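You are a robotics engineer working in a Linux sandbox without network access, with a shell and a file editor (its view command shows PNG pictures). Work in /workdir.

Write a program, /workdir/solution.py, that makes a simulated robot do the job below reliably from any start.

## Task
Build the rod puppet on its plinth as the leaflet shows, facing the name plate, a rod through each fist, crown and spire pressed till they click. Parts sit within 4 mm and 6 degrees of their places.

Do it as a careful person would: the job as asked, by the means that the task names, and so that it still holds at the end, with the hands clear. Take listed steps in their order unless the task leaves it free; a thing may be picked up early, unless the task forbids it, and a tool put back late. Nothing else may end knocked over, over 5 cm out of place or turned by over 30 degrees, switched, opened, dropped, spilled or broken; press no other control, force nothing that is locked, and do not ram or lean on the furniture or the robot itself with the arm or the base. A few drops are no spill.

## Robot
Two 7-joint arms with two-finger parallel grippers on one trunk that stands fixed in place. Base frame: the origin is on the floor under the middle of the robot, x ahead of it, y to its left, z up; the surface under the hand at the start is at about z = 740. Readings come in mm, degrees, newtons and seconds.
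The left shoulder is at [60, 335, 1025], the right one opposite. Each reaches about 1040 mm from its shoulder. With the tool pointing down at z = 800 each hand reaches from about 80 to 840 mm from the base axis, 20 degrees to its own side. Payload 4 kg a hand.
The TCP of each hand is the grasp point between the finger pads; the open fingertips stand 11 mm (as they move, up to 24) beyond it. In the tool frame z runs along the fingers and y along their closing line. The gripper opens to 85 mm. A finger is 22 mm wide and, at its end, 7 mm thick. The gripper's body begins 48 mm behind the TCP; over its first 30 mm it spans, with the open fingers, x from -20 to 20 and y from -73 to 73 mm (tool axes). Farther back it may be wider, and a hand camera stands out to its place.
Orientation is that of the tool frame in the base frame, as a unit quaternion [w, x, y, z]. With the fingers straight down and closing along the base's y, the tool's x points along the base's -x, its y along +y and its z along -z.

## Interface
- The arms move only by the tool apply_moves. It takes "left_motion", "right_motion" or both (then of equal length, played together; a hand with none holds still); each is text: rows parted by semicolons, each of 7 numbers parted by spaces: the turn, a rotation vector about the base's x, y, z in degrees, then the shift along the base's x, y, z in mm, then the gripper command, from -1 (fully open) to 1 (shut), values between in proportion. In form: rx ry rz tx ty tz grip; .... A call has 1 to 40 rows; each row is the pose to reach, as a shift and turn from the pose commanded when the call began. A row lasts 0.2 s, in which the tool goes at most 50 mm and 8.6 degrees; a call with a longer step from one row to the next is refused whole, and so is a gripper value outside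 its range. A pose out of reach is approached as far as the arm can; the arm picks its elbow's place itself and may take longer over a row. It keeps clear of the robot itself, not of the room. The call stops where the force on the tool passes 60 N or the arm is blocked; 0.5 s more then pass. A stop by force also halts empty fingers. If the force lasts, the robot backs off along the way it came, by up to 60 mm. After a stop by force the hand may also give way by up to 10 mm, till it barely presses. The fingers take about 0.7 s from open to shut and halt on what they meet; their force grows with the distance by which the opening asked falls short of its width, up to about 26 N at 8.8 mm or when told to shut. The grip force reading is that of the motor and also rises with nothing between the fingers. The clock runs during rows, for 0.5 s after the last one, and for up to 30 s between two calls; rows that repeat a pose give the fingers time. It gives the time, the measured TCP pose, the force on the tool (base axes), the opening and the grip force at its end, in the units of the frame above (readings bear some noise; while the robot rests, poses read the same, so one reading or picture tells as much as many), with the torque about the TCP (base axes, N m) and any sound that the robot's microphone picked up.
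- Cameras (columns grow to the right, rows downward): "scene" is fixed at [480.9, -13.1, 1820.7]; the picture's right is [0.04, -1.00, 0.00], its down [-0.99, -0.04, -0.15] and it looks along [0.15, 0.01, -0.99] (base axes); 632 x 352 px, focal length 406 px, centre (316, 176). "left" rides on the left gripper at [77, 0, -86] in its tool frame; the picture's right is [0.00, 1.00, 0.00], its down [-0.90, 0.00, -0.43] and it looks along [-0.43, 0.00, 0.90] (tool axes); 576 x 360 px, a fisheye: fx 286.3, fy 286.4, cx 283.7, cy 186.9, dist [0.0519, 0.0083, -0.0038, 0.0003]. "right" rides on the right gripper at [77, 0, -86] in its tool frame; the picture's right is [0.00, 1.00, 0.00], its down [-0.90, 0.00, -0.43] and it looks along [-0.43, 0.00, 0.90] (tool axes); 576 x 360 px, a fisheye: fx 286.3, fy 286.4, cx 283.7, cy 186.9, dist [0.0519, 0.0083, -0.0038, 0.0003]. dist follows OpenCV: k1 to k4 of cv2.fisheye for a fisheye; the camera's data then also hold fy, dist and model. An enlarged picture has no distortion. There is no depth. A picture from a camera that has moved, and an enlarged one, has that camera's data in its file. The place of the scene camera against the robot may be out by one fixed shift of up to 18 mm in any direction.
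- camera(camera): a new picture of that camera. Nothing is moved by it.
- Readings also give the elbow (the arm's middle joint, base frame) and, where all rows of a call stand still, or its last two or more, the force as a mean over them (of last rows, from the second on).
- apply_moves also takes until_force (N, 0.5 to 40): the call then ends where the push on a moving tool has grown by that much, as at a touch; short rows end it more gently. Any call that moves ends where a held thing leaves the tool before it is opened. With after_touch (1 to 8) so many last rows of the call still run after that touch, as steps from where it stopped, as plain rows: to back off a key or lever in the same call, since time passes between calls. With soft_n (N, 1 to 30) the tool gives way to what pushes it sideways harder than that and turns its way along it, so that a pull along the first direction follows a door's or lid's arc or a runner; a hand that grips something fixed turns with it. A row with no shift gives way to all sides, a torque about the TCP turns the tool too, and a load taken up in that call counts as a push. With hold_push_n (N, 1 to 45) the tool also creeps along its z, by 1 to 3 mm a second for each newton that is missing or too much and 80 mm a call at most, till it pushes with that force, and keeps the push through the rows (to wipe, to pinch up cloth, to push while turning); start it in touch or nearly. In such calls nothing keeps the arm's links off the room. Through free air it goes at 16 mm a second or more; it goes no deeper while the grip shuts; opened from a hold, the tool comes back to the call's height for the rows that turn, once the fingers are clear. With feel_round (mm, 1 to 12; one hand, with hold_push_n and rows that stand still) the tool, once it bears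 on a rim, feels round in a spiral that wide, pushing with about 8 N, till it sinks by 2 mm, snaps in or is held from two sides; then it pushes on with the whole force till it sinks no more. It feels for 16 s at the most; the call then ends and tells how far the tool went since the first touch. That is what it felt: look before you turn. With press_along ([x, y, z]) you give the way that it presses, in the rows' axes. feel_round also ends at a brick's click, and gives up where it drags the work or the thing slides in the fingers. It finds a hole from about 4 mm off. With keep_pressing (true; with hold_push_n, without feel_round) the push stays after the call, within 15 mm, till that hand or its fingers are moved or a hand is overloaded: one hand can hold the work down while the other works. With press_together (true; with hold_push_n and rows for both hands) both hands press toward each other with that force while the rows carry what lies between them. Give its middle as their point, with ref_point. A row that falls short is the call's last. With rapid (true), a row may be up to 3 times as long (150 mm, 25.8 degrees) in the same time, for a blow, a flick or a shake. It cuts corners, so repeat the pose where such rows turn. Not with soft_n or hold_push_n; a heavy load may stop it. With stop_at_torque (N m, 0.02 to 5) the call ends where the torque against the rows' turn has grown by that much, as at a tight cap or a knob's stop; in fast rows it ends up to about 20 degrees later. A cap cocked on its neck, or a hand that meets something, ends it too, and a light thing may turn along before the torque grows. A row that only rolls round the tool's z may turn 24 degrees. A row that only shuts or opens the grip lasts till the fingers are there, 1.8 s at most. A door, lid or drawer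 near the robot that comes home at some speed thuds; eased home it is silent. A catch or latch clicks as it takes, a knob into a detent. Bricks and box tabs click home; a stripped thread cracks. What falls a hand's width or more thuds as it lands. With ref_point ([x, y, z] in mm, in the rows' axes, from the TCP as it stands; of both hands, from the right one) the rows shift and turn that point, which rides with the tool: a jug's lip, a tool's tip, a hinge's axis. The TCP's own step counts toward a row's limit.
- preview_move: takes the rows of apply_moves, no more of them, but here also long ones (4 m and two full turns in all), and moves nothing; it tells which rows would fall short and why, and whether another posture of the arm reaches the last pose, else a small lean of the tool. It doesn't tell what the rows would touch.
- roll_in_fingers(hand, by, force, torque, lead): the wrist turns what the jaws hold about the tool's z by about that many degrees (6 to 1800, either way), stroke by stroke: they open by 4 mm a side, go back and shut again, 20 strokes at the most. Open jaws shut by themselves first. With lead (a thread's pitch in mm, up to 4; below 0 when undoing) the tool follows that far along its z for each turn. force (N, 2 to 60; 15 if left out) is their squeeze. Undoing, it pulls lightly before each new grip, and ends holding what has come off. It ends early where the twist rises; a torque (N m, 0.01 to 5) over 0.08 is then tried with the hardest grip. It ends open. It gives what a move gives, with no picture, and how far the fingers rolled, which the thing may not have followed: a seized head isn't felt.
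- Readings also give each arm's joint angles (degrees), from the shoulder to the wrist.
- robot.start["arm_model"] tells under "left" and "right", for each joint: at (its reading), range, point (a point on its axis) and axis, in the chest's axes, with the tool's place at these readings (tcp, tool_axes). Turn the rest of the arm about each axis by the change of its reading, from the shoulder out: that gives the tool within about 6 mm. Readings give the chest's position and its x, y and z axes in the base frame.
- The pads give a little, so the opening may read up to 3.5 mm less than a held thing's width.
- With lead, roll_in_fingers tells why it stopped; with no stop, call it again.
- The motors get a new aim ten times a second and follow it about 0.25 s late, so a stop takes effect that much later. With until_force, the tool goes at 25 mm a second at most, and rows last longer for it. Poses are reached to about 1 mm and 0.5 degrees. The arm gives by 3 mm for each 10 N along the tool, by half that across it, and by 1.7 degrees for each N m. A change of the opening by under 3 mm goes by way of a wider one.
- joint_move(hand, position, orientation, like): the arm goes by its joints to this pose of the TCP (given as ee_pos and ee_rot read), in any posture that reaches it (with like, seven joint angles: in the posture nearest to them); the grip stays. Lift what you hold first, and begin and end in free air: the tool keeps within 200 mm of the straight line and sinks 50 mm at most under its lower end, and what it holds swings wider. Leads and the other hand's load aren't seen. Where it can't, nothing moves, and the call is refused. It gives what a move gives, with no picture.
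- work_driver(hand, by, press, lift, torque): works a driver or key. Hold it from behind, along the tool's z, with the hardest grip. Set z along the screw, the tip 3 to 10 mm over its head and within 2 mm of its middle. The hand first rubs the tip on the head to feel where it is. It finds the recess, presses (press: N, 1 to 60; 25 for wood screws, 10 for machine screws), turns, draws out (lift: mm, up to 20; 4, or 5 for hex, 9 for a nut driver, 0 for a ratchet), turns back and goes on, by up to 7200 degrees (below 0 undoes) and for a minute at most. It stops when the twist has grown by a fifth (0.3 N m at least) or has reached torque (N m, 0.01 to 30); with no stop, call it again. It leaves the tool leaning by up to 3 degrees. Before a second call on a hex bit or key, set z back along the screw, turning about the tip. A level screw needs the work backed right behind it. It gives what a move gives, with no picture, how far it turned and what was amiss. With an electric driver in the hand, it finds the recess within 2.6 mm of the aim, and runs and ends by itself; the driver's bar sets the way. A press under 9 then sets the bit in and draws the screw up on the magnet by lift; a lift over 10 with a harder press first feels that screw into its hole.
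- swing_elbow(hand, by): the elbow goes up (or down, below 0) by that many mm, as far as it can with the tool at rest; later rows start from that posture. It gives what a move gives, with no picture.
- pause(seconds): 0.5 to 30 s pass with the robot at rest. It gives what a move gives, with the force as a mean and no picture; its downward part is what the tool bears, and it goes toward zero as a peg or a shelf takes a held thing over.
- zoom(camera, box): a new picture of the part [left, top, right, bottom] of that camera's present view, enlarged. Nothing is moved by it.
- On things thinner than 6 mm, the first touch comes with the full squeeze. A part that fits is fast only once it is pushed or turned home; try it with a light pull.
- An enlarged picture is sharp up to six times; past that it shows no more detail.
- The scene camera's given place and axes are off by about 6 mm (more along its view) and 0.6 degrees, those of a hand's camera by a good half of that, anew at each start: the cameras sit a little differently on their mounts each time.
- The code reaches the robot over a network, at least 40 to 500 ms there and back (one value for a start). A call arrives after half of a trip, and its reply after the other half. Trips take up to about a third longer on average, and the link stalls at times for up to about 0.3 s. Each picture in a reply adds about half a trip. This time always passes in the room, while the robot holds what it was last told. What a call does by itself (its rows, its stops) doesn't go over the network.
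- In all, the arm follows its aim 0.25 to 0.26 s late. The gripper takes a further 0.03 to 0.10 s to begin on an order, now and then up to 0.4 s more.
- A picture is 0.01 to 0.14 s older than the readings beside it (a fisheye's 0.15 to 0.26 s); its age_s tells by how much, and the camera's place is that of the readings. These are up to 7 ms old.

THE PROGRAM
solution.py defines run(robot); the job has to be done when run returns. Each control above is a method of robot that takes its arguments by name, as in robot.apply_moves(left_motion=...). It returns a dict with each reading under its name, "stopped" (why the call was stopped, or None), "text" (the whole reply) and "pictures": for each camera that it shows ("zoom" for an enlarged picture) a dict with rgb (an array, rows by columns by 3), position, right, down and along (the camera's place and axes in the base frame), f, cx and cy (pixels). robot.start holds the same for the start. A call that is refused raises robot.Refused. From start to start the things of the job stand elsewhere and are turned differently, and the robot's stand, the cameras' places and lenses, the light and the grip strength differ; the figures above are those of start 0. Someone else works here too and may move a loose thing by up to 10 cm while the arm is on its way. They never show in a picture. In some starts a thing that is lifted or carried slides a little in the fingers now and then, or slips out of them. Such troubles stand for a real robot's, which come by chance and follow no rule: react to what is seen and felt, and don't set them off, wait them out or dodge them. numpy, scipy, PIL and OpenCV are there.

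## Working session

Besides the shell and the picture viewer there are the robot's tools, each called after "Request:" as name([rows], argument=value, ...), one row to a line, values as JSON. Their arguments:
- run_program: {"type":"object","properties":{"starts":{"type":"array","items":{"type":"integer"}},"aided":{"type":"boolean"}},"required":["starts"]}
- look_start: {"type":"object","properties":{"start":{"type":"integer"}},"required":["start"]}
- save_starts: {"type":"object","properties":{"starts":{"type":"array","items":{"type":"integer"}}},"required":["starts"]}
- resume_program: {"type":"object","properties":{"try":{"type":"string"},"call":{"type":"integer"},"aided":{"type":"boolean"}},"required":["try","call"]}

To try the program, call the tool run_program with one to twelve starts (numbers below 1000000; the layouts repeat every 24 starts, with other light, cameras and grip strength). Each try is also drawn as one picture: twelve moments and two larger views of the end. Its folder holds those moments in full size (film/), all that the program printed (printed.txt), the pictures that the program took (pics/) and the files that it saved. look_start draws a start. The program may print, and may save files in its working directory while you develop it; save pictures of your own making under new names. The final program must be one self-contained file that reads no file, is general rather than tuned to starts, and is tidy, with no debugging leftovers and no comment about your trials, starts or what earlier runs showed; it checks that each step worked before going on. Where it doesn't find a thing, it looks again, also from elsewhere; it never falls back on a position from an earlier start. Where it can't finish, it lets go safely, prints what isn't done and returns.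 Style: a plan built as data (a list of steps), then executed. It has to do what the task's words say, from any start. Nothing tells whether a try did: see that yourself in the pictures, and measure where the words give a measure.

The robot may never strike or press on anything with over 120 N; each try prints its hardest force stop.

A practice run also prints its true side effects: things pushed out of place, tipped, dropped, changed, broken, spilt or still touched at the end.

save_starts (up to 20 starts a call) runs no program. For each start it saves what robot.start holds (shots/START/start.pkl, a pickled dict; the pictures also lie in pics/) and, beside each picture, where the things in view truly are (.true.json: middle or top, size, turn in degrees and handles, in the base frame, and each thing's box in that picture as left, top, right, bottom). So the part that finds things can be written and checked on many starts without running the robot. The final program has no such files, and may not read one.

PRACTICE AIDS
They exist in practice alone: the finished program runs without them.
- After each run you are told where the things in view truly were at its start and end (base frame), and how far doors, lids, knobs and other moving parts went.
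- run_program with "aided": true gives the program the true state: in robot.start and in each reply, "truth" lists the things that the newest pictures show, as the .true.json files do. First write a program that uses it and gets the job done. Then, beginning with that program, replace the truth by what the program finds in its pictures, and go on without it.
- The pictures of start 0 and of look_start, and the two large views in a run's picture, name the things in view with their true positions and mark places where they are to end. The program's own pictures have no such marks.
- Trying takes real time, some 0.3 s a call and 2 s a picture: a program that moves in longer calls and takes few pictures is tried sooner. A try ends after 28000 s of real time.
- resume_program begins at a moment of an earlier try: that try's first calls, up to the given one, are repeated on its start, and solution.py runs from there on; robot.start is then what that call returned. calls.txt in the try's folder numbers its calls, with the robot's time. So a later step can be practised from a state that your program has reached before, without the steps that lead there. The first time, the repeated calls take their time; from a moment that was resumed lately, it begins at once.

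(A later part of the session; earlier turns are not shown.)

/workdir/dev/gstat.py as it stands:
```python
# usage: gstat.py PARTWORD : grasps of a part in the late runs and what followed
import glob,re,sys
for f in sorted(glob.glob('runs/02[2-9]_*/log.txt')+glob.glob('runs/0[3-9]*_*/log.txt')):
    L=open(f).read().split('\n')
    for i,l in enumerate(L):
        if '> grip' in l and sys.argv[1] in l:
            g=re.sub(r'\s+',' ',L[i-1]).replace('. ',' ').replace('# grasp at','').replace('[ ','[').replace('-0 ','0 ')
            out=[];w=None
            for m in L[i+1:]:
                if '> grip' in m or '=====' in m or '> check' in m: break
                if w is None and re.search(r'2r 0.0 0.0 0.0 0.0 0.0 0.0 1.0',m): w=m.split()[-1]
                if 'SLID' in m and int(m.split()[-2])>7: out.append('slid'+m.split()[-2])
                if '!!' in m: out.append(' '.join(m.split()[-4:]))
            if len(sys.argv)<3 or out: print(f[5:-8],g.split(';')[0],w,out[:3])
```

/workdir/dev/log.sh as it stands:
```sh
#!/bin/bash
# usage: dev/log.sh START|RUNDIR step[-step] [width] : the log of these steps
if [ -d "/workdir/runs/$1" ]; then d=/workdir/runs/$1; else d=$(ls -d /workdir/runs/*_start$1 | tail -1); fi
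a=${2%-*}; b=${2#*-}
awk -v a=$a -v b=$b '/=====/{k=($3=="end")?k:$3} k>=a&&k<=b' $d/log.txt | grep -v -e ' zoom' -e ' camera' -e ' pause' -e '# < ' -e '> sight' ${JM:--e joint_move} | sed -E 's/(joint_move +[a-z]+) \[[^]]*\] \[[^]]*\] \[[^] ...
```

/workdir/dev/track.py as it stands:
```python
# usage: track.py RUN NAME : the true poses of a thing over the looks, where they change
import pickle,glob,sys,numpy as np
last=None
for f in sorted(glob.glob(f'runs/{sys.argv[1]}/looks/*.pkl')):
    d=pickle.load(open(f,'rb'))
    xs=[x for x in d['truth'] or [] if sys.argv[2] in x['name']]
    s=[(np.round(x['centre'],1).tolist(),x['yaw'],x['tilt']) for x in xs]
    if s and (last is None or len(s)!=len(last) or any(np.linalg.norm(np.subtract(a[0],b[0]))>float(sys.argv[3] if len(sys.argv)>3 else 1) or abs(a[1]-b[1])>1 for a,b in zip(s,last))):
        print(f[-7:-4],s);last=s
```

Request:
run_program(starts=[144,148,157,159,161,163,164], aided=true)

```text
start 144: the program ran to its end; ended at 2273 s after 1086 calls; force stops 0; side effects: none; picture: runs/028_start144/film.png
truly, at the start (base frame, mm): puppet plinth middle [740.0, -94.0, 755.0], turned -99.0 degrees; centre rod middle [861.0, 64.0, 872.0], turned -102.0 degrees; carved skirt middle [606.0, 44.0, 787.0], turned 106.0 degrees; carved belt middle [757.0, 372.0, 747.0], turned 163.0 degrees; painted torso middle [825.0, 220.0, 790.0], turned -102.0 degrees; gilt back wing middle [894.0, 210.0, 799.0], turned -102.0 degrees; gilt collar middle [539.0, -61.0, 746.0], turned -123.0 degrees; white-faced head middle [788.0, 121.0, 793.0], turned -102.0 degrees; upper arm middle [680.0, -445.0, 795.0], turned -79.0 degrees; forearm middle [578.0, -318.0, 776.0], turned -79.0 degrees;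 hand rod middle [668.0, -300.0, 860.0], turned -79.0 degrees; upper arm middle [614.0, -481.0, 768.0], turned 160.0 degrees; forearm middle [590.0, -377.0, 776.0], turned -78.0 degrees; hand rod middle [680.0, -364.0, 860.0], turned -79.0 degrees; gilt crown middle [521.0, -162.0, 760.0], turned 137.0 degrees; crown spire middle [597.0, -156.0, 756.0], turned 161.0 degrees
truly, at the end (base frame, mm): puppet plinth middle [740.0, -94.0, 755.0], turned -99.0 degrees; centre rod middle [755.0, -96.0, 857.0], turned -111.0 degrees; carved skirt middle [754.0, -96.0, 817.0], turned 29.0 degrees; carved belt middle [755.0, -95.0, 872.0], turned 152.0 degrees; painted torso middle [765.0, -97.0, 909.0], turned -99.0 degrees; gilt back wing middle [784.0, -100.0, 958.0], turned -98.0 degrees; gilt collar middle [755.0, -96.0, 944.0], turned -29.0 degrees; white-faced head middle [751.0, -95.0, 983.0], turned -100.0 degrees; upper arm middle [747.0, -144.0, 915.0], turned -99.0 degrees; forearm middle [737.0, -21.0, 897.0], turned -99.0 degrees; hand rod middle [695.0, -158.0, 848.0], turned -56.0 degrees; upper arm middle [762.0, -46.0, 915.0], turned 81.0 degrees; forearm middle [716.0, -161.0, 898.0], turned -99.0 degrees; hand rod middle [716.0, -17.0, 848.0], turned -17.0 degrees; gilt crown middle [755.0, -95.0, 1025.0], turned 49.0 degrees; crown spire middle [755.0, -95.0, 1052.0], turned -173.0 degrees
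right upper arm: the fingers met something on their way to the right upper arm
The puppet is built.

start 148: the program ran to its end; ended at 2152 s after 1126 calls; force stops 0; side effects: none; picture: runs/028_start148/film.png
truly, at the start (base frame, mm): puppet plinth middle [650.0, -17.0, 755.0], turned -138.0 degrees; centre rod middle [831.0, 107.0, 872.0], turned -96.0 degrees; carved skirt middle [534.0, 62.0, 787.0], turned -155.0 degrees; carved belt middle [558.0, 170.0, 747.0], turned 142.0 degrees; painted torso middle [778.0, 259.0, 790.0], turned -96.0 degrees; gilt back wing middle [847.0, 256.0, 799.0], turned -96.0 degrees; gilt collar middle [665.0, 366.0, 746.0], turned -168.0 degrees; white-faced head middle [752.0, 156.0, 793.0], turned -96.0 degrees; upper arm middle [733.0, -413.0, 795.0], turned -101.0 degrees; forearm middle [687.0, -256.0, 776.0], turned -101.0 degrees; hand rod middle [777.0, -274.0, 860.0], turned -101.0 degrees; upper arm middle [618.0, -390.0, 768.0], turned 81.0 degrees; forearm middle [676.0, -315.0, 776.0], turned -101.0 degrees; hand rod middle [764.0, -338.0, 860.0], turned -101.0 degrees; gilt crown middle [586.0, -167.0, 760.0], turned -150.0 degrees; crown spire middle [478.0, -168.0, 756.0], turned -175.0 degrees
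truly, at the end (base frame, mm): puppet plinth middle [650.0, -17.0, 755.0], turned -138.0 degrees; centre rod middle [659.0, -27.0, 857.0], turned -108.0 degrees; carved skirt middle [659.0, -28.0, 817.0], turned 173.0 degrees; carved belt middle [659.0, -27.0, 872.0], turned 89.0 degrees; painted torso middle [666.0, -35.0, 909.0], turned -137.0 degrees; gilt back wing middle [679.0, -48.0, 958.0], turned -139.0 degrees; gilt collar middle [659.0, -27.0, 944.0], turned -179.0 degrees; white-faced head middle [655.0, -23.0, 983.0], turned -137.0 degrees; upper arm middle [623.0, -61.0, 915.0], turned -137.0 degrees; forearm middle [588.0, -54.0, 897.0], turned -137.0 degrees; hand rod middle [572.0, -39.0, 848.0], turned -92.0 degrees; upper arm middle [696.0, 7.0, 915.0], turned 43.0 degrees; forearm middle [692.0, 42.0, 898.0], turned -138.0 degrees; hand rod middle [678.0, 58.0, 848.0], turned -48.0 degrees; gilt crown middle [658.0, -26.0, 1025.0], turned -173.0 degrees; crown spire middle [658.0, -26.0, 1052.0], turned -58.0 degrees
collar: the collar isn't where it was
The puppet is built.

start 157: the program ran to its end; ended at 2408 s after 1156 calls; force stops 0; side effects: none; picture: runs/028_start157/film.png
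truly, at the start (base frame, mm): puppet plinth middle [714.0, -76.0, 755.0], turned -118.0 degrees; centre rod middle [782.0, 136.0, 872.0], turned -124.0 degrees; carved skirt middle [596.0, 35.0, 787.0], turned 46.0 degrees; carved belt middle [641.0, 331.0, 747.0], turned 29.0 degrees; painted torso middle [805.0, 295.0, 790.0], turned -124.0 degrees; gilt back wing middle [866.0, 261.0, 799.0], turned -124.0 degrees; gilt collar middle [587.0, 147.0, 746.0], turned -7.0 degrees; white-faced head middle [735.0, 216.0, 793.0], turned -124.0 degrees; upper arm middle [712.0, -380.0, 795.0], turned -96.0 degrees; forearm middle [652.0, -228.0, 776.0], turned -96.0 degrees; hand rod middle [743.0, -237.0, 860.0], turned -96.0 degrees; upper arm middle [574.0, -339.0, 760.0], turned 89.0 degrees; forearm middle [646.0, -288.0, 776.0], turned -96.0 degrees; hand rod middle [737.0, -302.0, 860.0], turned -96.0 degrees; gilt crown middle [500.0, -134.0, 760.0], turned 48.0 degrees; crown spire middle [444.0, -285.0, 756.0], turned -45.0 degrees
truly, at the end (base frame, mm): puppet plinth middle [714.0, -76.0, 755.0], turned -118.0 degrees; centre rod middle [727.0, -82.0, 857.0], turned -151.0 degrees; carved skirt middle [726.0, -82.0, 817.0], turned 13.0 degrees; carved belt middle [727.0, -82.0, 872.0], turned -54.0 degrees; painted torso middle [736.0, -86.0, 909.0], turned -117.0 degrees; gilt back wing middle [753.0, -95.0, 958.0], turned -117.0 degrees; gilt collar middle [726.0, -82.0, 944.0], turned 51.0 degrees; white-faced head middle [722.0, -80.0, 983.0], turned -117.0 degrees; upper arm middle [704.0, -126.0, 915.0], turned -117.0 degrees; forearm middle [669.0, -132.0, 897.0], turned -117.0 degrees; hand rod middle [716.0, 4.0, 848.0], turned -74.0 degrees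; upper arm middle [749.0, -37.0, 915.0], turned 63.0 degrees; forearm middle [734.0, -6.0, 897.0], turned -117.0 degrees; hand rod middle [648.0, -122.0, 848.0], turned -73.0 degrees; gilt crown middle [726.0, -82.0, 1025.0], turned 37.0 degrees; crown spire middle [726.0, -82.0, 1052.0], turned 20.0 degrees
right upper arm: the fingers didn't close on the right upper arm
The puppet is built.

start 159: the program ran to its end; ended at 2287 s after 1123 calls; force stops 0; side effects: none; picture: runs/028_start159/film.png
truly, at the start (base frame, mm): puppet plinth middle [568.0, -139.0, 755.0], turned -48.0 degrees; centre rod middle [817.0, 23.0, 872.0], turned -100.0 degrees; carved skirt middle [542.0, 78.0, 787.0], turned 55.0 degrees; carved belt middle [584.0, 197.0, 747.0], turned -100.0 degrees; painted torso middle [775.0, 178.0, 790.0], turned -100.0 degrees; gilt back wing middle [844.0, 171.0, 799.0], turned -100.0 degrees; gilt collar middle [733.0, 310.0, 746.0], turned 130.0 degrees; white-faced head middle [742.0, 77.0, 793.0], turned -100.0 degrees; upper arm middle [682.0, -478.0, 768.0], turned -21.0 degrees; forearm middle [657.0, -315.0, 776.0], turned -98.0 degrees; hand rod middle [747.0, -328.0, 860.0], turned -98.0 degrees; upper arm middle [589.0, -487.0, 767.0], turned 23.0 degrees; forearm middle [649.0, -375.0, 776.0], turned -98.0 degrees; hand rod middle [738.0, -393.0, 860.0], turned -98.0 degrees; gilt crown middle [532.0, -278.0, 760.0], turned -77.0 degrees; crown spire middle [488.0, -224.0, 756.0], turned 17.0 degrees
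truly, at the end (base frame, mm): puppet plinth middle [568.0, -139.0, 755.0], turned -48.0 degrees; centre rod middle [579.0, -129.0, 857.0], turned -105.0 degrees; carved skirt middle [578.0, -129.0, 817.0], turned 12.0 degrees; carved belt middle [579.0, -129.0, 872.0], turned -94.0 degrees; painted torso middle [587.0, -122.0, 909.0], turned -47.0 degrees; gilt back wing middle [600.0, -109.0, 958.0], turned -47.0 degrees; gilt collar middle [579.0, -129.0, 944.0], turned 150.0 degrees; white-faced head middle [576.0, -132.0, 983.0], turned -47.0 degrees; upper arm middle [545.0, -93.0, 915.0], turned 133.0 degrees; forearm middle [607.0, -200.0, 897.0], turned -47.0 degrees; hand rod middle [494.0, -111.0, 848.0], turned -39.0 degrees; upper arm middle [613.0, -165.0, 915.0], turned -47.0 degrees; forearm middle [510.0, -97.0, 897.0], turned -47.0 degrees; hand rod middle [592.0, -216.0, 848.0], turned -18.0 degrees; gilt crown middle [579.0, -129.0, 1025.0], turned -43.0 degrees; crown spire middle [579.0, -129.0, 1052.0], turned 21.0 degrees
torso: the torso has turned in the fingers
left forearm: the spire isn't where it was
The puppet is built.

start 161: the program ran to its end; ended at 2737 s after 1386 calls; force stops 0; side effects: none; picture: runs/028_start161/film.png
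truly, at the start (base frame, mm): puppet plinth middle [665.0, -60.0, 755.0], turned 64.0 degrees; centre rod middle [818.0, 166.0, 872.0], turned -74.0 degrees; carved skirt middle [537.0, 52.0, 787.0], turned -137.0 degrees; carved belt middle [607.0, 101.0, 747.0], turned 103.0 degrees; painted torso middle [712.0, 286.0, 790.0], turned -74.0 degrees; gilt back wing middle [777.0, 311.0, 799.0], turned -74.0 degrees; gilt collar middle [581.0, 178.0, 746.0], turned 136.0 degrees; white-faced head middle [727.0, 181.0, 793.0], turned -74.0 degrees; upper arm middle [725.0, -407.0, 768.0], turned -31.0 degrees; forearm middle [658.0, -311.0, 776.0], turned -90.0 degrees; hand rod middle [750.0, -310.0, 860.0], turned -90.0 degrees; upper arm middle [730.0, -469.0, 768.0], turned 148.0 degrees; forearm middle [633.0, -369.0, 766.0], turned -146.0 degrees; hand rod middle [750.0, -375.0, 860.0], turned -90.0 degrees; gilt crown middle [484.0, -283.0, 760.0], turned 75.0 degrees; crown spire middle [539.0, -160.0, 756.0], turned -123.0 degrees
truly, at the end (base frame, mm): puppet plinth middle [666.0, -60.0, 755.0], turned 64.0 degrees; carved skirt middle [653.0, -54.0, 817.0], turned -169.0 degrees; carved belt middle [653.0, -54.0, 872.0], turned 33.0 degrees; painted torso middle [644.0, -50.0, 909.0], turned 63.0 degrees; gilt back wing middle [627.0, -41.0, 958.0], turned 64.0 degrees; gilt collar middle [653.0, -55.0, 944.0], turned 41.0 degrees; white-faced head middle [656.0, -56.0, 983.0], turned 62.0 degrees; upper arm middle [675.0, -10.0, 915.0], turned 63.0 degrees; forearm middle [647.0, -130.0, 897.0], turned 63.0 degrees; hand rod middle [730.0, -13.0, 848.0], turned -72.0 degrees; upper arm middle [631.0, -99.0, 915.0], turned -117.0 degrees; forearm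 middle [710.0, -4.0, 898.0], turned 63.0 degrees; hand rod middle [667.0, -141.0, 848.0], turned -71.0 degrees; gilt crown middle [566.0, 20.0, 760.0], turned -124.0 degrees; crown spire middle [539.0, -160.0, 756.0], turned -123.0 degrees; limb board middle [689.0, -396.0, 776.0], turned -90.0 degrees
wing: the torso can't be made out
collar: neither hand can fit the collar as it is held
collar: neither hand can fit the collar as it is held
left upper arm: the left upper arm can't be made out
head: the head can't be made out
head: the head can't be made out
crown: the crown can't be made out
crown: the crown can't be made out
crown: the head can't be made out
collar: the crown has to wait
collar: the head covers the seat of the collar
collar: the head covers the seat of the collar
collar: the head covers the seat of the collar
collar: the head covers the seat of the collar
collar: the head covers the seat of the collar
collar: the head covers the seat of the collar
Stopped, as the collar couldn't be fitted.
Not done: collar, crown, spire

start 163: the program ran to its end; ended at 1955 s after 1050 calls; force stops 0; side effects: none; picture: runs/028_start163/film.png
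truly, at the start (base frame, mm): puppet plinth middle [702.0, -53.0, 755.0], turned -99.0 degrees; centre rod middle [845.0, 162.0, 872.0], turned -91.0 degrees; carved skirt middle [633.0, 137.0, 787.0], turned 9.0 degrees; carved belt middle [541.0, 40.0, 747.0], turned 7.0 degrees; painted torso middle [778.0, 308.0, 790.0], turned -91.0 degrees; gilt back wing middle [847.0, 312.0, 799.0], turned -91.0 degrees; gilt collar middle [563.0, 250.0, 746.0], turned 111.0 degrees; white-faced head middle [761.0, 204.0, 793.0], turned -91.0 degrees; upper arm middle [685.0, -370.0, 768.0], turned -78.0 degrees; forearm middle [641.0, -209.0, 776.0], turned -102.0 degrees; hand rod middle [730.0, -227.0, 860.0], turned -102.0 degrees; upper arm middle [594.0, -335.0, 768.0], turned -132.0 degrees; forearm middle [629.0, -268.0, 776.0], turned -102.0 degrees; hand rod middle [717.0, -291.0, 860.0], turned -102.0 degrees; gilt crown middle [521.0, -113.0, 760.0], turned -65.0 degrees; crown spire middle [494.0, -226.0, 756.0], turned -171.0 degrees
truly, at the end (base frame, mm): puppet plinth middle [702.0, -53.0, 755.0], turned -99.0 degrees; centre rod middle [716.0, -55.0, 857.0], turned -66.0 degrees; carved skirt middle [716.0, -55.0, 817.0], turned -17.0 degrees; carved belt middle [716.0, -55.0, 872.0], turned -39.0 degrees; painted torso middle [726.0, -57.0, 909.0], turned -100.0 degrees; gilt back wing middle [745.0, -60.0, 958.0], turned -100.0 degrees; gilt collar middle [715.0, -55.0, 944.0], turned -145.0 degrees; white-faced head middle [711.0, -53.0, 983.0], turned -99.0 degrees; upper arm middle [725.0, -6.0, 915.0], turned 80.0 degrees; forearm middle [676.0, -120.0, 897.0], turned -100.0 degrees; hand rod middle [654.0, -116.0, 848.0], turned -99.0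 degrees; upper arm middle [707.0, -104.0, 915.0], turned -100.0 degrees; forearm middle [700.0, 20.0, 897.0], turned -100.0 degrees; hand rod middle [679.0, 25.0, 848.0], turned -70.0 degrees; gilt crown middle [715.0, -54.0, 1025.0], turned -88.0 degrees; crown spire middle [715.0, -54.0, 1052.0], turned -100.0 degrees
centre rod: the limb tray wasn't found
The puppet is built.

start 164: the program ran to its end; ended at 1816 s after 920 calls; force stops 0; side effects: pup collar on the floor; picture: runs/028_start164/film.png
truly, at the start (base frame, mm): puppet plinth middle [709.0, -65.0, 755.0], turned -98.0 degrees; centre rod middle [887.0, 165.0, 872.0], turned -73.0 degrees; carved skirt middle [580.0, 104.0, 787.0], turned -146.0 degrees; carved belt middle [549.0, 9.0, 747.0], turned -168.0 degrees; painted torso middle [779.0, 284.0, 790.0], turned -73.0 degrees; gilt back wing middle [844.0, 309.0, 799.0], turned -73.0 degrees; gilt collar middle [525.0, 160.0, 746.0], turned -60.0 degrees; white-faced head middle [795.0, 179.0, 793.0], turned -73.0 degrees; upper arm middle [729.0, -416.0, 795.0], turned -91.0 degrees; forearm middle [657.0, -270.0, 776.0], turned -91.0 degrees; hand rod middle [748.0, -271.0, 860.0], turned -91.0 degrees; upper arm middle [565.0, -433.0, 748.0], turned -36.0 degrees; forearm middle [656.0, -330.0, 776.0], turned -91.0 degrees; hand rod middle [747.0, -336.0, 860.0], turned -91.0 degrees; gilt crown middle [475.0, -212.0, 760.0], turned 148.0 degrees; crown spire middle [513.0, -148.0, 756.0], turned 43.0 degrees
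truly, at the end (base frame, mm): puppet plinth middle [709.0, -65.0, 755.0], turned -98.0 degrees; centre rod middle [723.0, -66.0, 857.0], turned -88.0 degrees; carved skirt middle [723.0, -66.0, 817.0], turned -131.0 degrees; carved belt middle [723.0, -66.0, 872.0], turned 136.0 degrees; painted torso middle [735.0, -67.0, 909.0], turned -98.0 degrees; gilt back wing middle [754.0, -70.0, 958.0], turned -98.0 degrees; gilt collar middle [533.0, 1817.0, 17.0], turned -124.0 degrees; white-faced head middle [810.0, 177.0, 793.0], turned -61.0 degrees; upper arm middle [729.0, -416.0, 795.0], turned -91.0 degrees; forearm middle [657.0, -270.0, 776.0], turned -91.0 degrees; hand rod middle [748.0, -271.0, 860.0], turned -91.0 degrees; upper arm middle [565.0, -433.0, 748.0], turned -36.0 degrees; forearm middle [656.0, -330.0, 776.0], turned -91.0 degrees; hand rod middle [747.0, -336.0, 860.0], turned -91.0 degrees; gilt crown middle [475.0, -212.0, 760.0], turned 148.0 degrees; crown spire middle [513.0, -148.0, 756.0], turned 43.0 degrees
skirt: the skirt isn't where it was
belt: the centre rod can't be made out
collar: the collar slipped out of the fingers
collar: the collar wasn't found
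collar: the collar wasn't found
collar: the collar wasn't found
collar: the collar wasn't found
collar: the collar wasn't found
collar: the collar wasn't found
Stopped, as the collar couldn't be fitted.
Not done: collar, left upper arm, right upper arm, left forearm, right forearm, left hand rod, right hand rod, head, crown, spire
```

```bash
cd /workdir; dev/log.sh 164 5 200 | head -70
```

```text
===== 5 collar call 530 sim 1065 real 1184 cpu 229 mem 430
> pickings collar
531 1072s mv R 2r 0 0 0 0 0 0 -1 -> [744.5,-140.7,1044] [-0.5,-0.6,0.8] 84.8 
> watch left
look 30: collar m=0.80 L=313 d=[0 -0.3 0.5] r=[-0.4 0 0.2] E=[0.4 -0.6 0 ] tilt 0/0
grasp at [3 -8 26] z=[-0.22 0.67 -0.71] y=[-0.95 -0.31 0 ] w=33.6; world z=[-0.25 0.66 -0.71]
> grip right collar
541 1087s mv R 6r -0.4 0 0.2 -6 16.6 -17.4 0 -> [538.1,125.3,795.2] [0.3,0,-0.1] 44 
542 1089s mv R 8r 0 0 0 -7.9 21.1 -22.7 0 5 -> [530.9,146.5,772.1] [0.7,-0.2,0.6] 44 
543 1091s mv R 6r 0 0 0 -2.2 5.2 -5.8 0 5 -> [528.5,151.1,766.4] [-0.2,-0.1,0.1] 44 
544 1093s mv R 2r 0 0 0 0 0 0 1 -> [528.5,151.1,766.5] [-1,0,-0.3] 33.4 
545 1096s mv R 12r 0 0 0 0 0 65 1 -> [528.5,151.9,831.9] [0.8,-1.1,0.6] 33.4 
> fit_part collar right
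> watch left
!! fit_part Lost the collar slipped out of the fingers
> recover
548 1104s mv R 2r 0 0 0 0 0 0 -1 -> [337.1,209,1314.5] [0.9,-0.5,0.7] 85.2 {'heard': 'thud'}
look 31: torso m=0.78 L=2685 d=[-0.1 -0.5 0.4] r=[0.1 -0.1 0.8] E=[0.3 1.4 0.5] yaw+0 tilt 0/1
look 32: wing m=0.82 L=1310 d=[-0.2 -0.6 0.1] r=[0.5 -0.4 -0.6] E=[0.6 0.7 -0.9] yaw0 tilt 0/1
surveyed; missing: ['collar']
> pickings collar
!! pickings Lost the collar wasn't found
> recover
look 33: torso m=0.79 L=2639 d=[-0 -0.3 0.1] r=[0.1 0.1 0.6] E=[0.7 1.2 0.4] yaw+1 tilt 1/1
look 34: wing m=0.85 L=988 d=[-0.1 -0.3 0.1] r=[0.2 -0.3 -0.6] E=[1.2 0.3 -0.9] yaw0 tilt 0/1
surveyed; missing: ['collar']
> pickings collar
!! pickings Lost the collar wasn't found
> recover
look 35: torso m=0.79 L=2460 d=[-0.1 -0.2 0.3] r=[-0.1 0.1 0.1] E=[0.4 1 0.5] yaw+1 tilt 1/1
look 36: wing m=0.80 L=1278 d=[0.1 -0.1 -0 ] r=[0.2 -0 -0.1] E=[1.1 0.2 -0.9] yaw0 tilt 0/1
surveyed; missing: ['collar']
> pickings collar
!! pickings Lost the collar wasn't found
> recover
look 37: torso m=0.79 L=2553 d=[0.1 -0.1 0.2] r=[-0.4 0.2 0.1] E=[0.6 0.9 0.8] yaw+1 tilt 1/1
look 38: wing m=0.84 L=946 d=[0.1 -0.2 0 ] r=[0.3 -0 -0.3] E=[1.5 0.2 -0.6] yaw-1 tilt 1/1
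surveyed; missing: ['collar']
> pickings collar
!! pickings Lost the collar wasn't found
> recover
look 39: torso m=0.77 L=2529 d=[-0.2 -0.1 -0.1] r=[0.1 -0.2 0.5] E=[0.5 0.8 0.6] yaw+1 tilt 1/1
look 40: wing m=0.81 L=918 d=[-0 -0.1 0 ] r=[0.1 -0.1 -0.4] E=[1.3 0.1 -0.7] yaw0 tilt 0/1
surveyed; missing: ['collar']
> pickings collar
!! pickings Lost the collar wasn't found
> recover
look 41: torso m=0.78 L=2344 d=[0.1 -0.1 0.1] r=[-0.2 0.1 -0.2] E=[0.3 0.6 0.8] yaw+1 tilt 1/1
look 42: wing m=0.83 L=1363 d=[-0.1 -0 0 ] r=[-0 -0.2 0.4] E=[1 -0 -0.6] yaw0 tilt 0/1
surveyed; missing: ['collar']
> pickings collar
!! pickings Lost the collar wasn't found
===== end call 920 sim 1816 real 1839 cpu 355 mem 461
```

```bash
cd /workdir; grep -n -e '!!' -e '=====' -e SLID -e MISSED -e surveyed runs/028_start161/log.txt | cut -c1-170
```

```text
1:   # ===== 0 centre rod  call 0 sim 0 real 0 cpu 1 mem 90
93:   # surveyed; missing: []
161:   # ===== 1 skirt  call 134 sim 314 real 512 cpu 128 mem 426
266:   # ===== 2 belt  call 197 sim 424 real 641 cpu 156 mem 426
349:   # ===== 3 torso  call 251 sim 524 real 738 cpu 170 mem 426
442:   # ===== 4 wing  call 318 sim 651 real 848 cpu 184 mem 426
477:   # SLID [-1.8 -3.3 -1.4] 1 deg
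496:   # SLID [ 3.3  1.7 -3.8] 13 deg
525:   # SLID [1.5 2.  4.4] 10 deg
552:   # !! sight Lost the torso can't be made out
625:   # surveyed; missing: []
682:   # ===== 5 collar  call 494 sim 1018 real 1279 cpu 271 mem 426
776:   # surveyed; missing: []
860:   # surveyed; missing: []
901:   # SLID [ 0.8 -2.6  1.6] 1 deg
938:   # ===== 6 left upper arm  call 701 sim 1448 real 1669 cpu 370 mem 502
994:   # SLID [-0.8 -5.1 -1.7] 1 deg
999:   # !! sight Trouble the left upper arm can't be made out
1063:   # ===== 7 right upper arm  call 774 sim 1590 real 1858 cpu 410 mem 502
1207:   # ===== 8 left forearm  call 872 sim 1770 real 2043 cpu 440 mem 502
1288:   # ===== 9 right forearm  call 921 sim 1874 real 2149 cpu 462 mem 502
1377:   # ===== 10 left hand rod  call 977 sim 1967 real 2279 cpu 475 mem 502
1483:   # ===== 11 right hand rod  call 1042 sim 2082 real 2457 cpu 500 mem 502
1577:   # ===== 12 head  call 1102 sim 2195 real 2635 cpu 522 mem 502
1642:   # SLID [ 0.7 -4.6 -0.9] 1 deg
1672:   # SLID [ 1.  -0.4  2.7] 13 deg
1676:   # !! sight Trouble the head can't be made out
1707:   # !! sight Trouble the head can't be made out
1724:   # SLID [ 2.5 -1.1 -0.1] 14 deg
1760:   # ===== 13 crown  call 1218 sim 2410 real 2868 cpu 570 mem 502
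1795:   # !! sight Trouble the crown can't be made out
1811:   # SLID [ 0.1 -2.  -0.3] 3 deg
1815:   # !! sight Trouble the crown can't be made out
1893:   # !! sight Lost the head can't be made out
1946:   # look 107: MISSED [('collar', 'E=[-1.   2.3  0.6] tilt 0/0')]
1947:   # surveyed; missing: ['collar']
2010:   # surveyed; missing: ['collar']
2019:   # ===== end call 1386 sim 2737 real 3168 cpu 649 mem 502
```

```bash
cd /workdir; grep -n -A14 '^544 ' runs/028_start164/log.txt | cut -c1-330; grep -n "^54[5-8]" runs/028_start164/calls.txt | cut -c1-300; python3 dev/track.py 028_start164 collar; grep -n -B2 -A12 "COLLAR =" src/25_models.py
```

```text
735:544 1093s apply_moves R 2r 0.0 0.0 0.0 0.0 0.0 0.0 1.0 -> [528.5, 151.1, 766.5] [-1.0, 0.0, -0.3] 33.4 
736-545 1096s apply_moves R 12r 0.0 0.0 0.0 0.0 0.0 65.0 1.0 -> [528.5, 151.9, 831.9] [0.8, -1.1, 0.6] 33.4 
737-   # > fit_part collar right
738-   # > watch left
739-546 1099s joint_move  left [787.0, 53.0, 1101.0] [-0.11, -0.62, 0.67, -0.4] [-5.0, 51.0, -36.0, 43.0, -11.0, 60.0, 85.0] -> [786.8, 53.4, 1100.5] [-0.5, -0.3, 0.1] 85.3 1 
740-547 1102s joint_move  right [156.0, 195.0, 1418.0] [-0.47, 0.79, -0.15, -0.37] [-8.0, 16.0, -79.0, 72.0, -44.0, 59.0, -78.0] -> [330.4, 210.4, 1320.0] [-5.0, 1.7, 1.8] 0.0 26 {'stopped': 'stopped (right hand): the held thing left the tool; the commanded pose is now the measured one', 'heard': 'thud', 'stopped (right hand)': 
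741-   # !! fit_part Lost the collar slipped out of the fingers
742-   # > recover
743-548 1104s apply_moves R 2r 0.0 0.0 0.0 0.0 0.0 0.0 -1.0 -> [337.1, 209.0, 1314.5] [0.9, -0.5, 0.7] 85.2 {'heard': 'thud'}
744-549 1109s joint_move  left [488.0, 313.0, 1050.0] [0.23, -0.1, 0.96, -0.15] [-86.0, 28.0, -103.0, 114.0, 28.0, 43.0, 142.0] -> [488.2, 312.4, 1050.8] [0.0, 0.5, -0.5] 85.3 4 
745-550 1110s pause  0.5 -> [0.0, 0.7, 0.0] [-0.6, 0.2, -0.1] 
746-551 1110s camera  left -> 
747-552 1114s joint_move  right [518.0, 15.0, 1064.0] [0.21, -0.61, 0.73, 0.24] [23.0, 25.0, 6.0, 82.0, -41.0, 65.0, -103.0] -> [517.1, 14.9, 1063.6] [0.5, 0.6, -0.2] 85.2 0 
748-553 1119s joint_move  right [481.0, -422.0, 1049.0] [0.24, 0.17, 0.95, 0.13] [45.0, 21.0, 94.0, 113.0, -56.0, 66.0, -130.0] -> [480.5, -422.5, 1048.7] [-0.7, -0.3, 0.0] 85.2 5 
749-554 1120s pause  0.5 -> [0.3, 0.1, -0.2] [0.3, -0.2, 0.5] 
545:545 1095.7 s apply_moves
546:546 1099.2 s joint_move
547:547 1102.3 s joint_move
548:548 1104.1 s apply_moves
001 [([525.0, 160.0, 746.0], -60.0, 0)]
031 [([533.0, 1817.0, 17.0], -124.0, 90)]
21-             [hole(CIRCLE, 0, 0, 14, 5.4), hole(CIRCLE, 0, 0, 0, 5.4, facing=-1)])
22-
23:COLLAR = Shape([lathe([(0, 16.2), (0.7, 16.8), (8, 16.8), (11, 13)], GOLD)],
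24-               [hole(CIRCLE, 0, 0, 11, 5.4), hole(CIRCLE, 0, 0, 0, 5.4, facing=-1)])
25-
26-TORSO = Shape([stack(np.sign(CIRCLE) * abs(CIRCLE) ** 0.82,
27-                     [(0, 17, 13), (8, 16.7, 12.7), (16, 17.8, 12.8), (23, 22.1, 13.7), (29, 27.4, 14.5), (35, 33.9, 15.1),
28-                      (42, 37.6, 15.3), (48, 37.8, 14.4), (52.5, 37.1, 13.2), (SHOULDER[2], 36.5, 12.6)],
29-                     lambda x, y, z: np.where((y < 0) & (z - 2 * abs(x) > 22), GREEN | WHITE | GOLD, GREEN)),
30-               lathe([(52, 13), (59.3, 13), (60, 12.5)], GREEN | WHITE),
31-               block(0, 23.5, 10, 13.5, 22, WING_SLOT[2], GREEN)],
32-              [hole(CIRCLE, 0, 0, 60, 5.4), hole(CIRCLE, 0, 0, 0, 5.4, facing=-1), hole(SQUARE, *WING_SLOT, 6.5, 3.2),
33-               hole(SQUARE, *SHOULDER, 3.4), hole(SQUARE, *SHOULDER * [-1, 1, 1], 3.4)])
34-
35-_wing_half = np.array([(13.4, 0), (20.6, 4), (29.3, 11), (35.2, 19), (40.7, 29), (44.3, 39), (45.1, 49), (43.5, 52.3),
```

```bash
cd /workdir; python3 dev/gstat.py collar x | cut -c1-200
```

```text
025_start89   [0 0 22.] z=[0 0 -1.] y=[-0.71 -0.71 0 ] w=33.6 34.1 ['finds no clear way', 'finds no clear way', 'finds no clear way']
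025_start91   [-12 1 23.] z=[0.86 -0.07 -0.5 ] y=[-0.08 -1 0 ] w=33.6 33.3 ["can't be made out", "can't be made out", "can't be made out"]
026_start100   [5 -1 28.] z=[-0.26 0.04 -0.97] y=[0.15 0.99 0 ] w=33.6 one'} ['close on the collar']
026_start111   [6 8 27.] z=[-0.29 -0.4 -0.87] y=[-0.81 0.59 0 ] w=33.6 0.0 ['close on the collar']
026_start115   [-4 8 26.] z=[0.31 -0.63 -0.71] y=[0.9 0.44 0 ] w=33.6 33.5 ["can't be made out"]
028_start157   [5 -7 26.] z=[-0.41 0.57 -0.71] y=[-0.81 -0.59 0 ] w=33.6 34.0 ['slid44']
028_start164   [3 -8 26.] z=[-0.22 0.67 -0.71] y=[-0.95 -0.31 0 ] w=33.6 33.4 ['out of the fingers', "the collar wasn't found", "the collar wasn't found"]
```

```bash
cd /workdir; for f in runs/0{19,2}*/log.txt; do grep -H -B3 "slipped out of the fingers" $f | grep -e "held thing left" -e slipped | sed -E 's/runs.//; s/.log.txt//; s/\[[^]]*\] \[[^]]*\] -> / -> /' | cut -c1-150; done
```

```text
027_start133-817 1741s joint_move  left [579.0, 736.0, 1174.0]  -> [715.8, 558.0, 1086.7] [-0.5, 1.8, -0.2] 0.1 28 {'stopped': 'stopped (left hand): t
027_start133:   # !! recover Lost the right upper arm slipped out of the fingers
027_start142-1014 2154s joint_move  right [714.0, -122.0, 1088.0]  -> [668.4, -225.4, 1079.8] [-0.2, 0.8, 0.3] 0.0 41 {'stopped': 'stopped (right hand
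027_start142:   # !! fit_part Lost the crown slipped out of the fingers
028_start164-547 1102s joint_move  right [156.0, 195.0, 1418.0]  -> [330.4, 210.4, 1320.0] [-5.0, 1.7, 1.8] 0.0 26 {'stopped': 'stopped (right hand): 
028_start164:   # !! fit_part Lost the collar slipped out of the fingersgrep: runs/019*/log.txt: No such file or directory
```

```bash
cd /workdir; JM="-e xxxx" dev/log.sh 161 4 200 | head -120
```

```text
===== 4 wing call 318 sim 651 real 848 cpu 184 mem 426
> pickings wing
> watch right
319 658s mv R 2r 0 0 0 0 0 0 -1 -> [551.6,-5.2,928.9] [-0.3,0.6,0] 85.2 
320 660s jm right -> [551.5,57.5,872.2] [0.2,0.4,-0.3] 85.2 3 
321 663s jm right -> [554.4,236.3,907] [-1.2,-0.1,-0.5] 85.2 3 
324 668s jm left -> [758.3,370.5,882.5] [-0.5,-0.1,-0.9] 85.3 1 
look 22: wing m=0.84 L=701 d=[0.6 0.5 1.6] r=[-0.2 -0.1 -0.2] E=[-1 -0.1 1.6] yaw0 tilt 0/0
grasp at [-31 0 67] z=[0.5 0 -0.87] y=[-0 -1 -0] w=8.0; world z=[0.14 -0.48 -0.86]
> grip left wing
328 672s mv L 5r -0.2 -0.1 -0.2 4.2 -11.2 -20.2 0.6 -> [762.9,360.1,861.8] [0.1,-1.1,-0.7] 17.9 
329 674s mv L 9r 0 0 0 4.6 -15.4 -27.7 0.6 5 -> [767.4,344.7,834.6] [1,0.6,0.3] 17.9 
330 676s mv L 5r 0 0 0 1 -4 -6.6 0.6 5 -> [768.3,340.1,828.5] [-0.1,0.3,0.2] 17.9 
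331 677s mv L 2r 0 0 0 0 0 0 1 -> [768.4,340.2,828.1] [0.4,-1.1,-0.3] 8 
332 680s mv L 12r 0 0 0 0 0 65 1 -> [768.8,340.8,894.4] [0.3,0.1,-0.3] 8 
> hand_over left
333 685s jm right -> [556.7,237.5,1023.5] [0.7,0.2,0.4] 85.2 1 
334 692s jm right -> [499.8,-433.7,1182.8] [0.1,-0.8,-0.4] 85.2 8 
335 693s jm right -> [500.1,-433.8,1062.2] [-0.8,-0.9,-0.2] 85.2 4 
336 696s jm left -> [559.1,-0.4,1150.1] [1.1,-0.1,-0.7] 8 2 
337 699s jm right -> [532.9,-227.9,952.1] [0.5,0.3,0.5] 85.2 2 
REFUSED jm right it found no way there; nothing moved
339 701s jm right -> [530.2,-125.7,953.9] [0.1,0.7,-0.5] 85.2 1 
REFUSED jm right it found no way there; nothing moved
341 703s jm right -> [541.9,-95.1,1000.7] [0.1,-0.7,0] 85.2 1 
342 704s jm right -> [556.4,-96.5,1042] [0.6,0.2,-0.2] 85.2 1 
343 706s jm right -> [582.1,-135,1115.9] [0,-0.5,0.2] 85.2 1 
SLID [-1.8 -3.3 -1.4] 1 deg
look 23: wing m=0.68 L=625 d=[0.9 -0.4 2 ] r=[-2.1 -0.5 0.7] E=[-0.5 -3.3 1.5] yaw+1 tilt 29/27
grasp at [44 0 40] z=[-0.71 0 0.71] y=[0 -1 0] w=8.0; world z=[-0.08 0.91 0.41]
> grip right wing
347 711s mv R 5r -2 -0.7 1.8 0.6 18.9 14.3 0.6 -> [582,-115.1,1130.6] [0,-0.4,-0.1] 18 
348 714s mv R 9r 0 0 0 -2.6 29 13.3 0.6 5 -> [579.9,-86.7,1143.5] [0.1,1.1,0.1] 18 
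349 716s mv R 5r 0 0 0 -0.6 6.9 3 0.6 5 -> [578.9,-80.6,1146.8] [1,-0.1,-0.5] 18 
350 717s mv R 2r 0 0 0 0 0 0 1 -> [579.8,-80.8,1146.3] [2.5,1.2,-0.1] 7.3 
351 718s mv L 3r 0 0 0 0 0 0 0.6 -> [560,-0,1150.2] [-0.5,0.4,-0.4] 17.6 
352 720s mv L 7r 0 0 0 1.7 19.1 16.1 0.6 8 -> [562.3,19.7,1166.3] [0.1,0,1] 17.6 
353 722s mv L 4r 0 0 0 2.7 30.5 25.7 0.6 -> [564.9,48.9,1191.6] [0.9,-0.6,-0.3] 17.6 
> hand_over right
354 724s mv L 2r 0 0 0 0 0 0 -1 -> [564.8,48.7,1191.3] [-0.6,0,-0.1] 84.5 
355 729s jm left -> [471.9,427.2,995.6] [-1,0.4,-0.3] 85.5 2 
356 731s jm right -> [560,-0.3,1151.1] [0.6,0.2,-0.1] 7.3 1 
357 736s jm left -> [552.5,63.3,1167.7] [0,0.3,-0.2] 85.1 2 
SLID [3.3 1.7 -3.8] 13 deg
look 24: wing m=0.80 L=480 d=[0.9 -2.2 -0.2] r=[-1.7 0.5 -1 ] E=[2 -1.5 -1 ] yaw0 tilt 49/57
grasp at [-18 0 57] z=[-0.71 0 -0.71] y=[0 -1 0] w=8.0; world z=[0.02 -0.06 -1 ]
> grip left wing
361 742s mv L 6r 11.2 0.3 0.9 4.3 -14.1 -21.4 0.6 -> [556.2,47.6,1147.2] [0.4,0.4,0.1] 17.8 
362 745s mv L 8r 0 0 0 0.6 -2 -31.9 0.6 5 -> [557.3,48.7,1115] [0.3,-0.5,-0.3] 17.8 
363 746s mv L 6r 0 0 0 0.4 -0.8 -8.4 0.6 5 -> [556.9,45.9,1105.9] [0.6,0.8,-0.3] 17.8 
364 748s mv L 2r 0 0 0 0.3 0.4 0.3 0.6 5 -> [557.1,47.3,1106] [1.1,0.2,0.6] 17.8 
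365 749s mv L 2r 0 0 0 0 0 0 1 -> [557,46.4,1106] [-2.8,-0.1,-0.8] 7.5 
366 750s mv R 3r 0 0 0 0 0 0 0.6 -> [560.2,0.4,1150.2] [0.5,-0.5,0.3] 17.5 
367 752s mv R 7r 0 0 0 2.1 -24.1 6.5 0.6 8 -> [562.8,-24.9,1157] [-0.1,0.1,0.2] 17.5 
368 754s mv R 4r 0 0 0 3.4 -38.5 10.4 0.6 -> [565.9,-64.4,1166.3] [0,-0.4,-0.3] 17.5 
> fit_part wing left
> watch right
369 756s mv R 2r 0 0 0 0 0 0 -1 -> [566,-64.2,1166.2] [0,-0.9,-0.9] 85.4 
370 758s jm right -> [615.7,-147.5,1055.6] [-0.7,0.8,0.2] 85.4 1 
REFUSED jm left it found no way there; nothing moved
372 760s jm left -> [534.6,38.2,1110.6] [-0.3,0.4,0.2] 7.5 3 
373 763s jm left -> [493.2,35.1,1120.8] [-0.3,-0.8,-0.7] 7.5 2 
374 766s jm left -> [453.3,39.2,1129.7] [-0.4,-1.7,0.4] 7.5 1 
375 769s jm left -> [396,55.8,1138.6] [0.8,-0.6,-0.6] 7.5 3 
376 772s jm left -> [619.2,-56.9,1028.3] [-0.5,-1.7,-1.1] 7.5 1 
> enter wing left torso
SLID [1.5 2 4.4] 10 deg
look 25: wing m=0.74 L=919 d=[0.1 -0.2 -0.1] r=[-0.2 0.2 0.2] E=[0.1 3.1 1.3] yaw0 tilt 10/9
look 25: torso m=0.56 L=1725 d=[-1.6 0.6 -0 ] r=[-0.2 0.1 -0 ] E=[-1.7 0.9 -0.3] yaw0 tilt 0/0
look 25: plinth m=0.69 L=306 d=[0.7 0.6 0.1] r=[0 0 -0.3] E=[1.1 0.5 -0.1] yaw+0 tilt 0/0
doubt 0.25
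382 784s mv L 11r -8.6 4.7 0.3 -1.6 0.6 -27 1 2.5 -> [617.9,-56.7,1000.2] [0.2,0,0.2] 7.5 
look 26: wing m=0.70 L=940 d=[-0.5 -0.8 -0.7] r=[-0.7 0.3 -0.1] E=[0 2 1] yaw0 tilt 1/1
look 26: torso m=0.64 L=1568 d=[-1.8 1 0.4] r=[0.1 0.6 -0.1] E=[-1 1.9 0.2] yaw0 tilt 1/0
look 26: plinth m=0.91 L=376 d=[-3.1 -0 -0.6] r=[0.1 0.5 -0 ] E=[-2 0.4 -0.7] yaw+0 tilt 0/0
doubt 0.18
388 790s mv L 3r 1.1 -0.1 0 1.4 1.4 -5.4 1 2.5 -> [618.7,-54.2,994.8] [-0.2,0.3,-0.4] 7.5 
look 27: wing m=0.70 L=940 d=[0.2 0.3 0.2] r=[0.4 -0.2 0 ] E=[0.1 3.1 1 ] yaw+0 tilt 0/1
look 27: torso m=0.52 L=1520 d=[-0.6 -0.4 0 ] r=[-0.2 0.5 0 ] E=[-1.9 0.3 -0.7] yaw0 tilt 1/0
look 27: plinth m=0.58 L=411 d=[-0.1 -0.1 -0.1] r=[-0.1 0.1 -0 ] E=[-2 0.3 -0.8] yaw+0 tilt 0/0
!! sight Lost the torso can't be made out
394 796s mv L 8r 0 0 0 0 0 32.4 1 10 -> [617.5,-54.8,1027.2] [0.6,-0.1,0.3] 7.5 
> recover
395 807s jm left -> [572.3,-21.3,1408.1] [-0.3,0.7,0.5] 7.5 1 
396 812s jm left -> [449.7,157.9,1143.5] [0.4,0.7,0.2] 7.5 7 
397 814s jm left -> [450.1,158.1,1023.8] [-0.5,0,-0.1] 7.5 5 
400 817s jm right -> [598.2,-258.5,1016.8] [-0.2,0.6,0.7] 85.4 1 
401 820s jm right -> [510,-448,1059.6] [0.2,-0.4,-0.1] 85.4 3 
404 825s jm left -> [527.1,19.6,1065.6] [-0.8,0.1,0.3] 7.5 2 
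408 832s jm left -> [563.3,-64.4,1091.3] [-0.4,0,-1.2] 7.5 2 
413 836s jm left -> [396.1,-104.9,1038.5] [0.1,-0.6,-0.6] 7.5 1 
417 842s jm left -> [477.5,41.1,994] [-0.3,-0.5,-0.1] 7.5 2 
418 846s jm left -> [484.7,249.3,1056.6] [-0.5,-0.1,-1.1] 7.5 5 
421 850s jm right -> [593.2,-216.4,1063.2] [0.1,-0.1,0.1] 85.4 1 
425 855s jm right -> [565.8,-65.3,1090.2] [-1,0.3,0.4] 85.4 1 
430 860s jm right -> [540.8,-134.4,1008.4] [0.9,-0.3,0.1] 85.4 1 
431 865s jm right -> [473.7,-133,1041.6] [-1,-0.2,0] 85.4 6 
435 873s jm right -> [648.9,-242.4,1629.9] [-0.2,0.2,-0.4] 85.4 9 
436 878s jm right -> [421.9,-428.6,1054.6] [1,-0.4,0.5] 85.4 10 
look 28: torso m=0.78 L=2659 d=[-0.1 0.1 0.5] r=[0.1 -0.3 0.4] E=[-1 0.1 0.2] yaw+1 tilt 0/0
439 888s jm right -> [489.7,-38.6,1401.1] [-0.1,0.8,1.4] 85.4 7 
440 891s jm right -> [249.9,111.5,1637] [-0.1,-0.1,-0.1] 85.4 7 
441 894s jm right -> [-12.6,-71.7,1922.1] [0.1,-0.3,-0.4] 85.4 7 
442 897s jm right -> [337.3,138.3,1616.5] [0.4,1.2,0.3] 85.4 6 
443 900s jm right -> [582.5,-423.5,1101.9] [-0.1,0.6,-1.1] 85.4 1 
446 905s jm right -> [556.1,-271.4,1113.5] [0,0.6,1.7] 85.4 2 
449 910s jm right -> [474.9,-333.9,989.8] [-0.6,-0.3,-0.1] 85.4 0 
450 916s jm right -> [534.1,-459,1077.2] [0.1,0,0.2] 85.4 4 
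453 921s jm left -> [667.9,309.1,1097.4] [0.3,-0.1,0.2] 7.5 1 
456 925s jm left -> [588.8,217.2,1073.7] [0.5,-0.8,0] 7.5 3 
459 931s jm left -> [675.7,458,1024.1] [-0.5,1,-0.8] 7.5 1 
surveyed; missing: []
> fit_part wing left
> watch right
462 968s jm right -> [501.4,-46.7,1037.5] [-0.5,0.4,1] 85.4 2 
463 974s jm left -> [660,469.1,1156.7] [-0.4,-0.4,0] 7.5 3 
464 982s jm left -> [577.5,431.7,1355.5] [-0.6,-0.4,-1] 7.5 6 
465 985s jm left -> [619.1,-55.9,1027.8] [0,-1,1.1] 7.5 0 
> enter wing left torso
look 29: wing m=0.87 L=986 d=[0 0.2 -0.3] r=[-1 0.5 -0 ] E=[-0 2.8 0.2] yaw0 tilt 1/1
```

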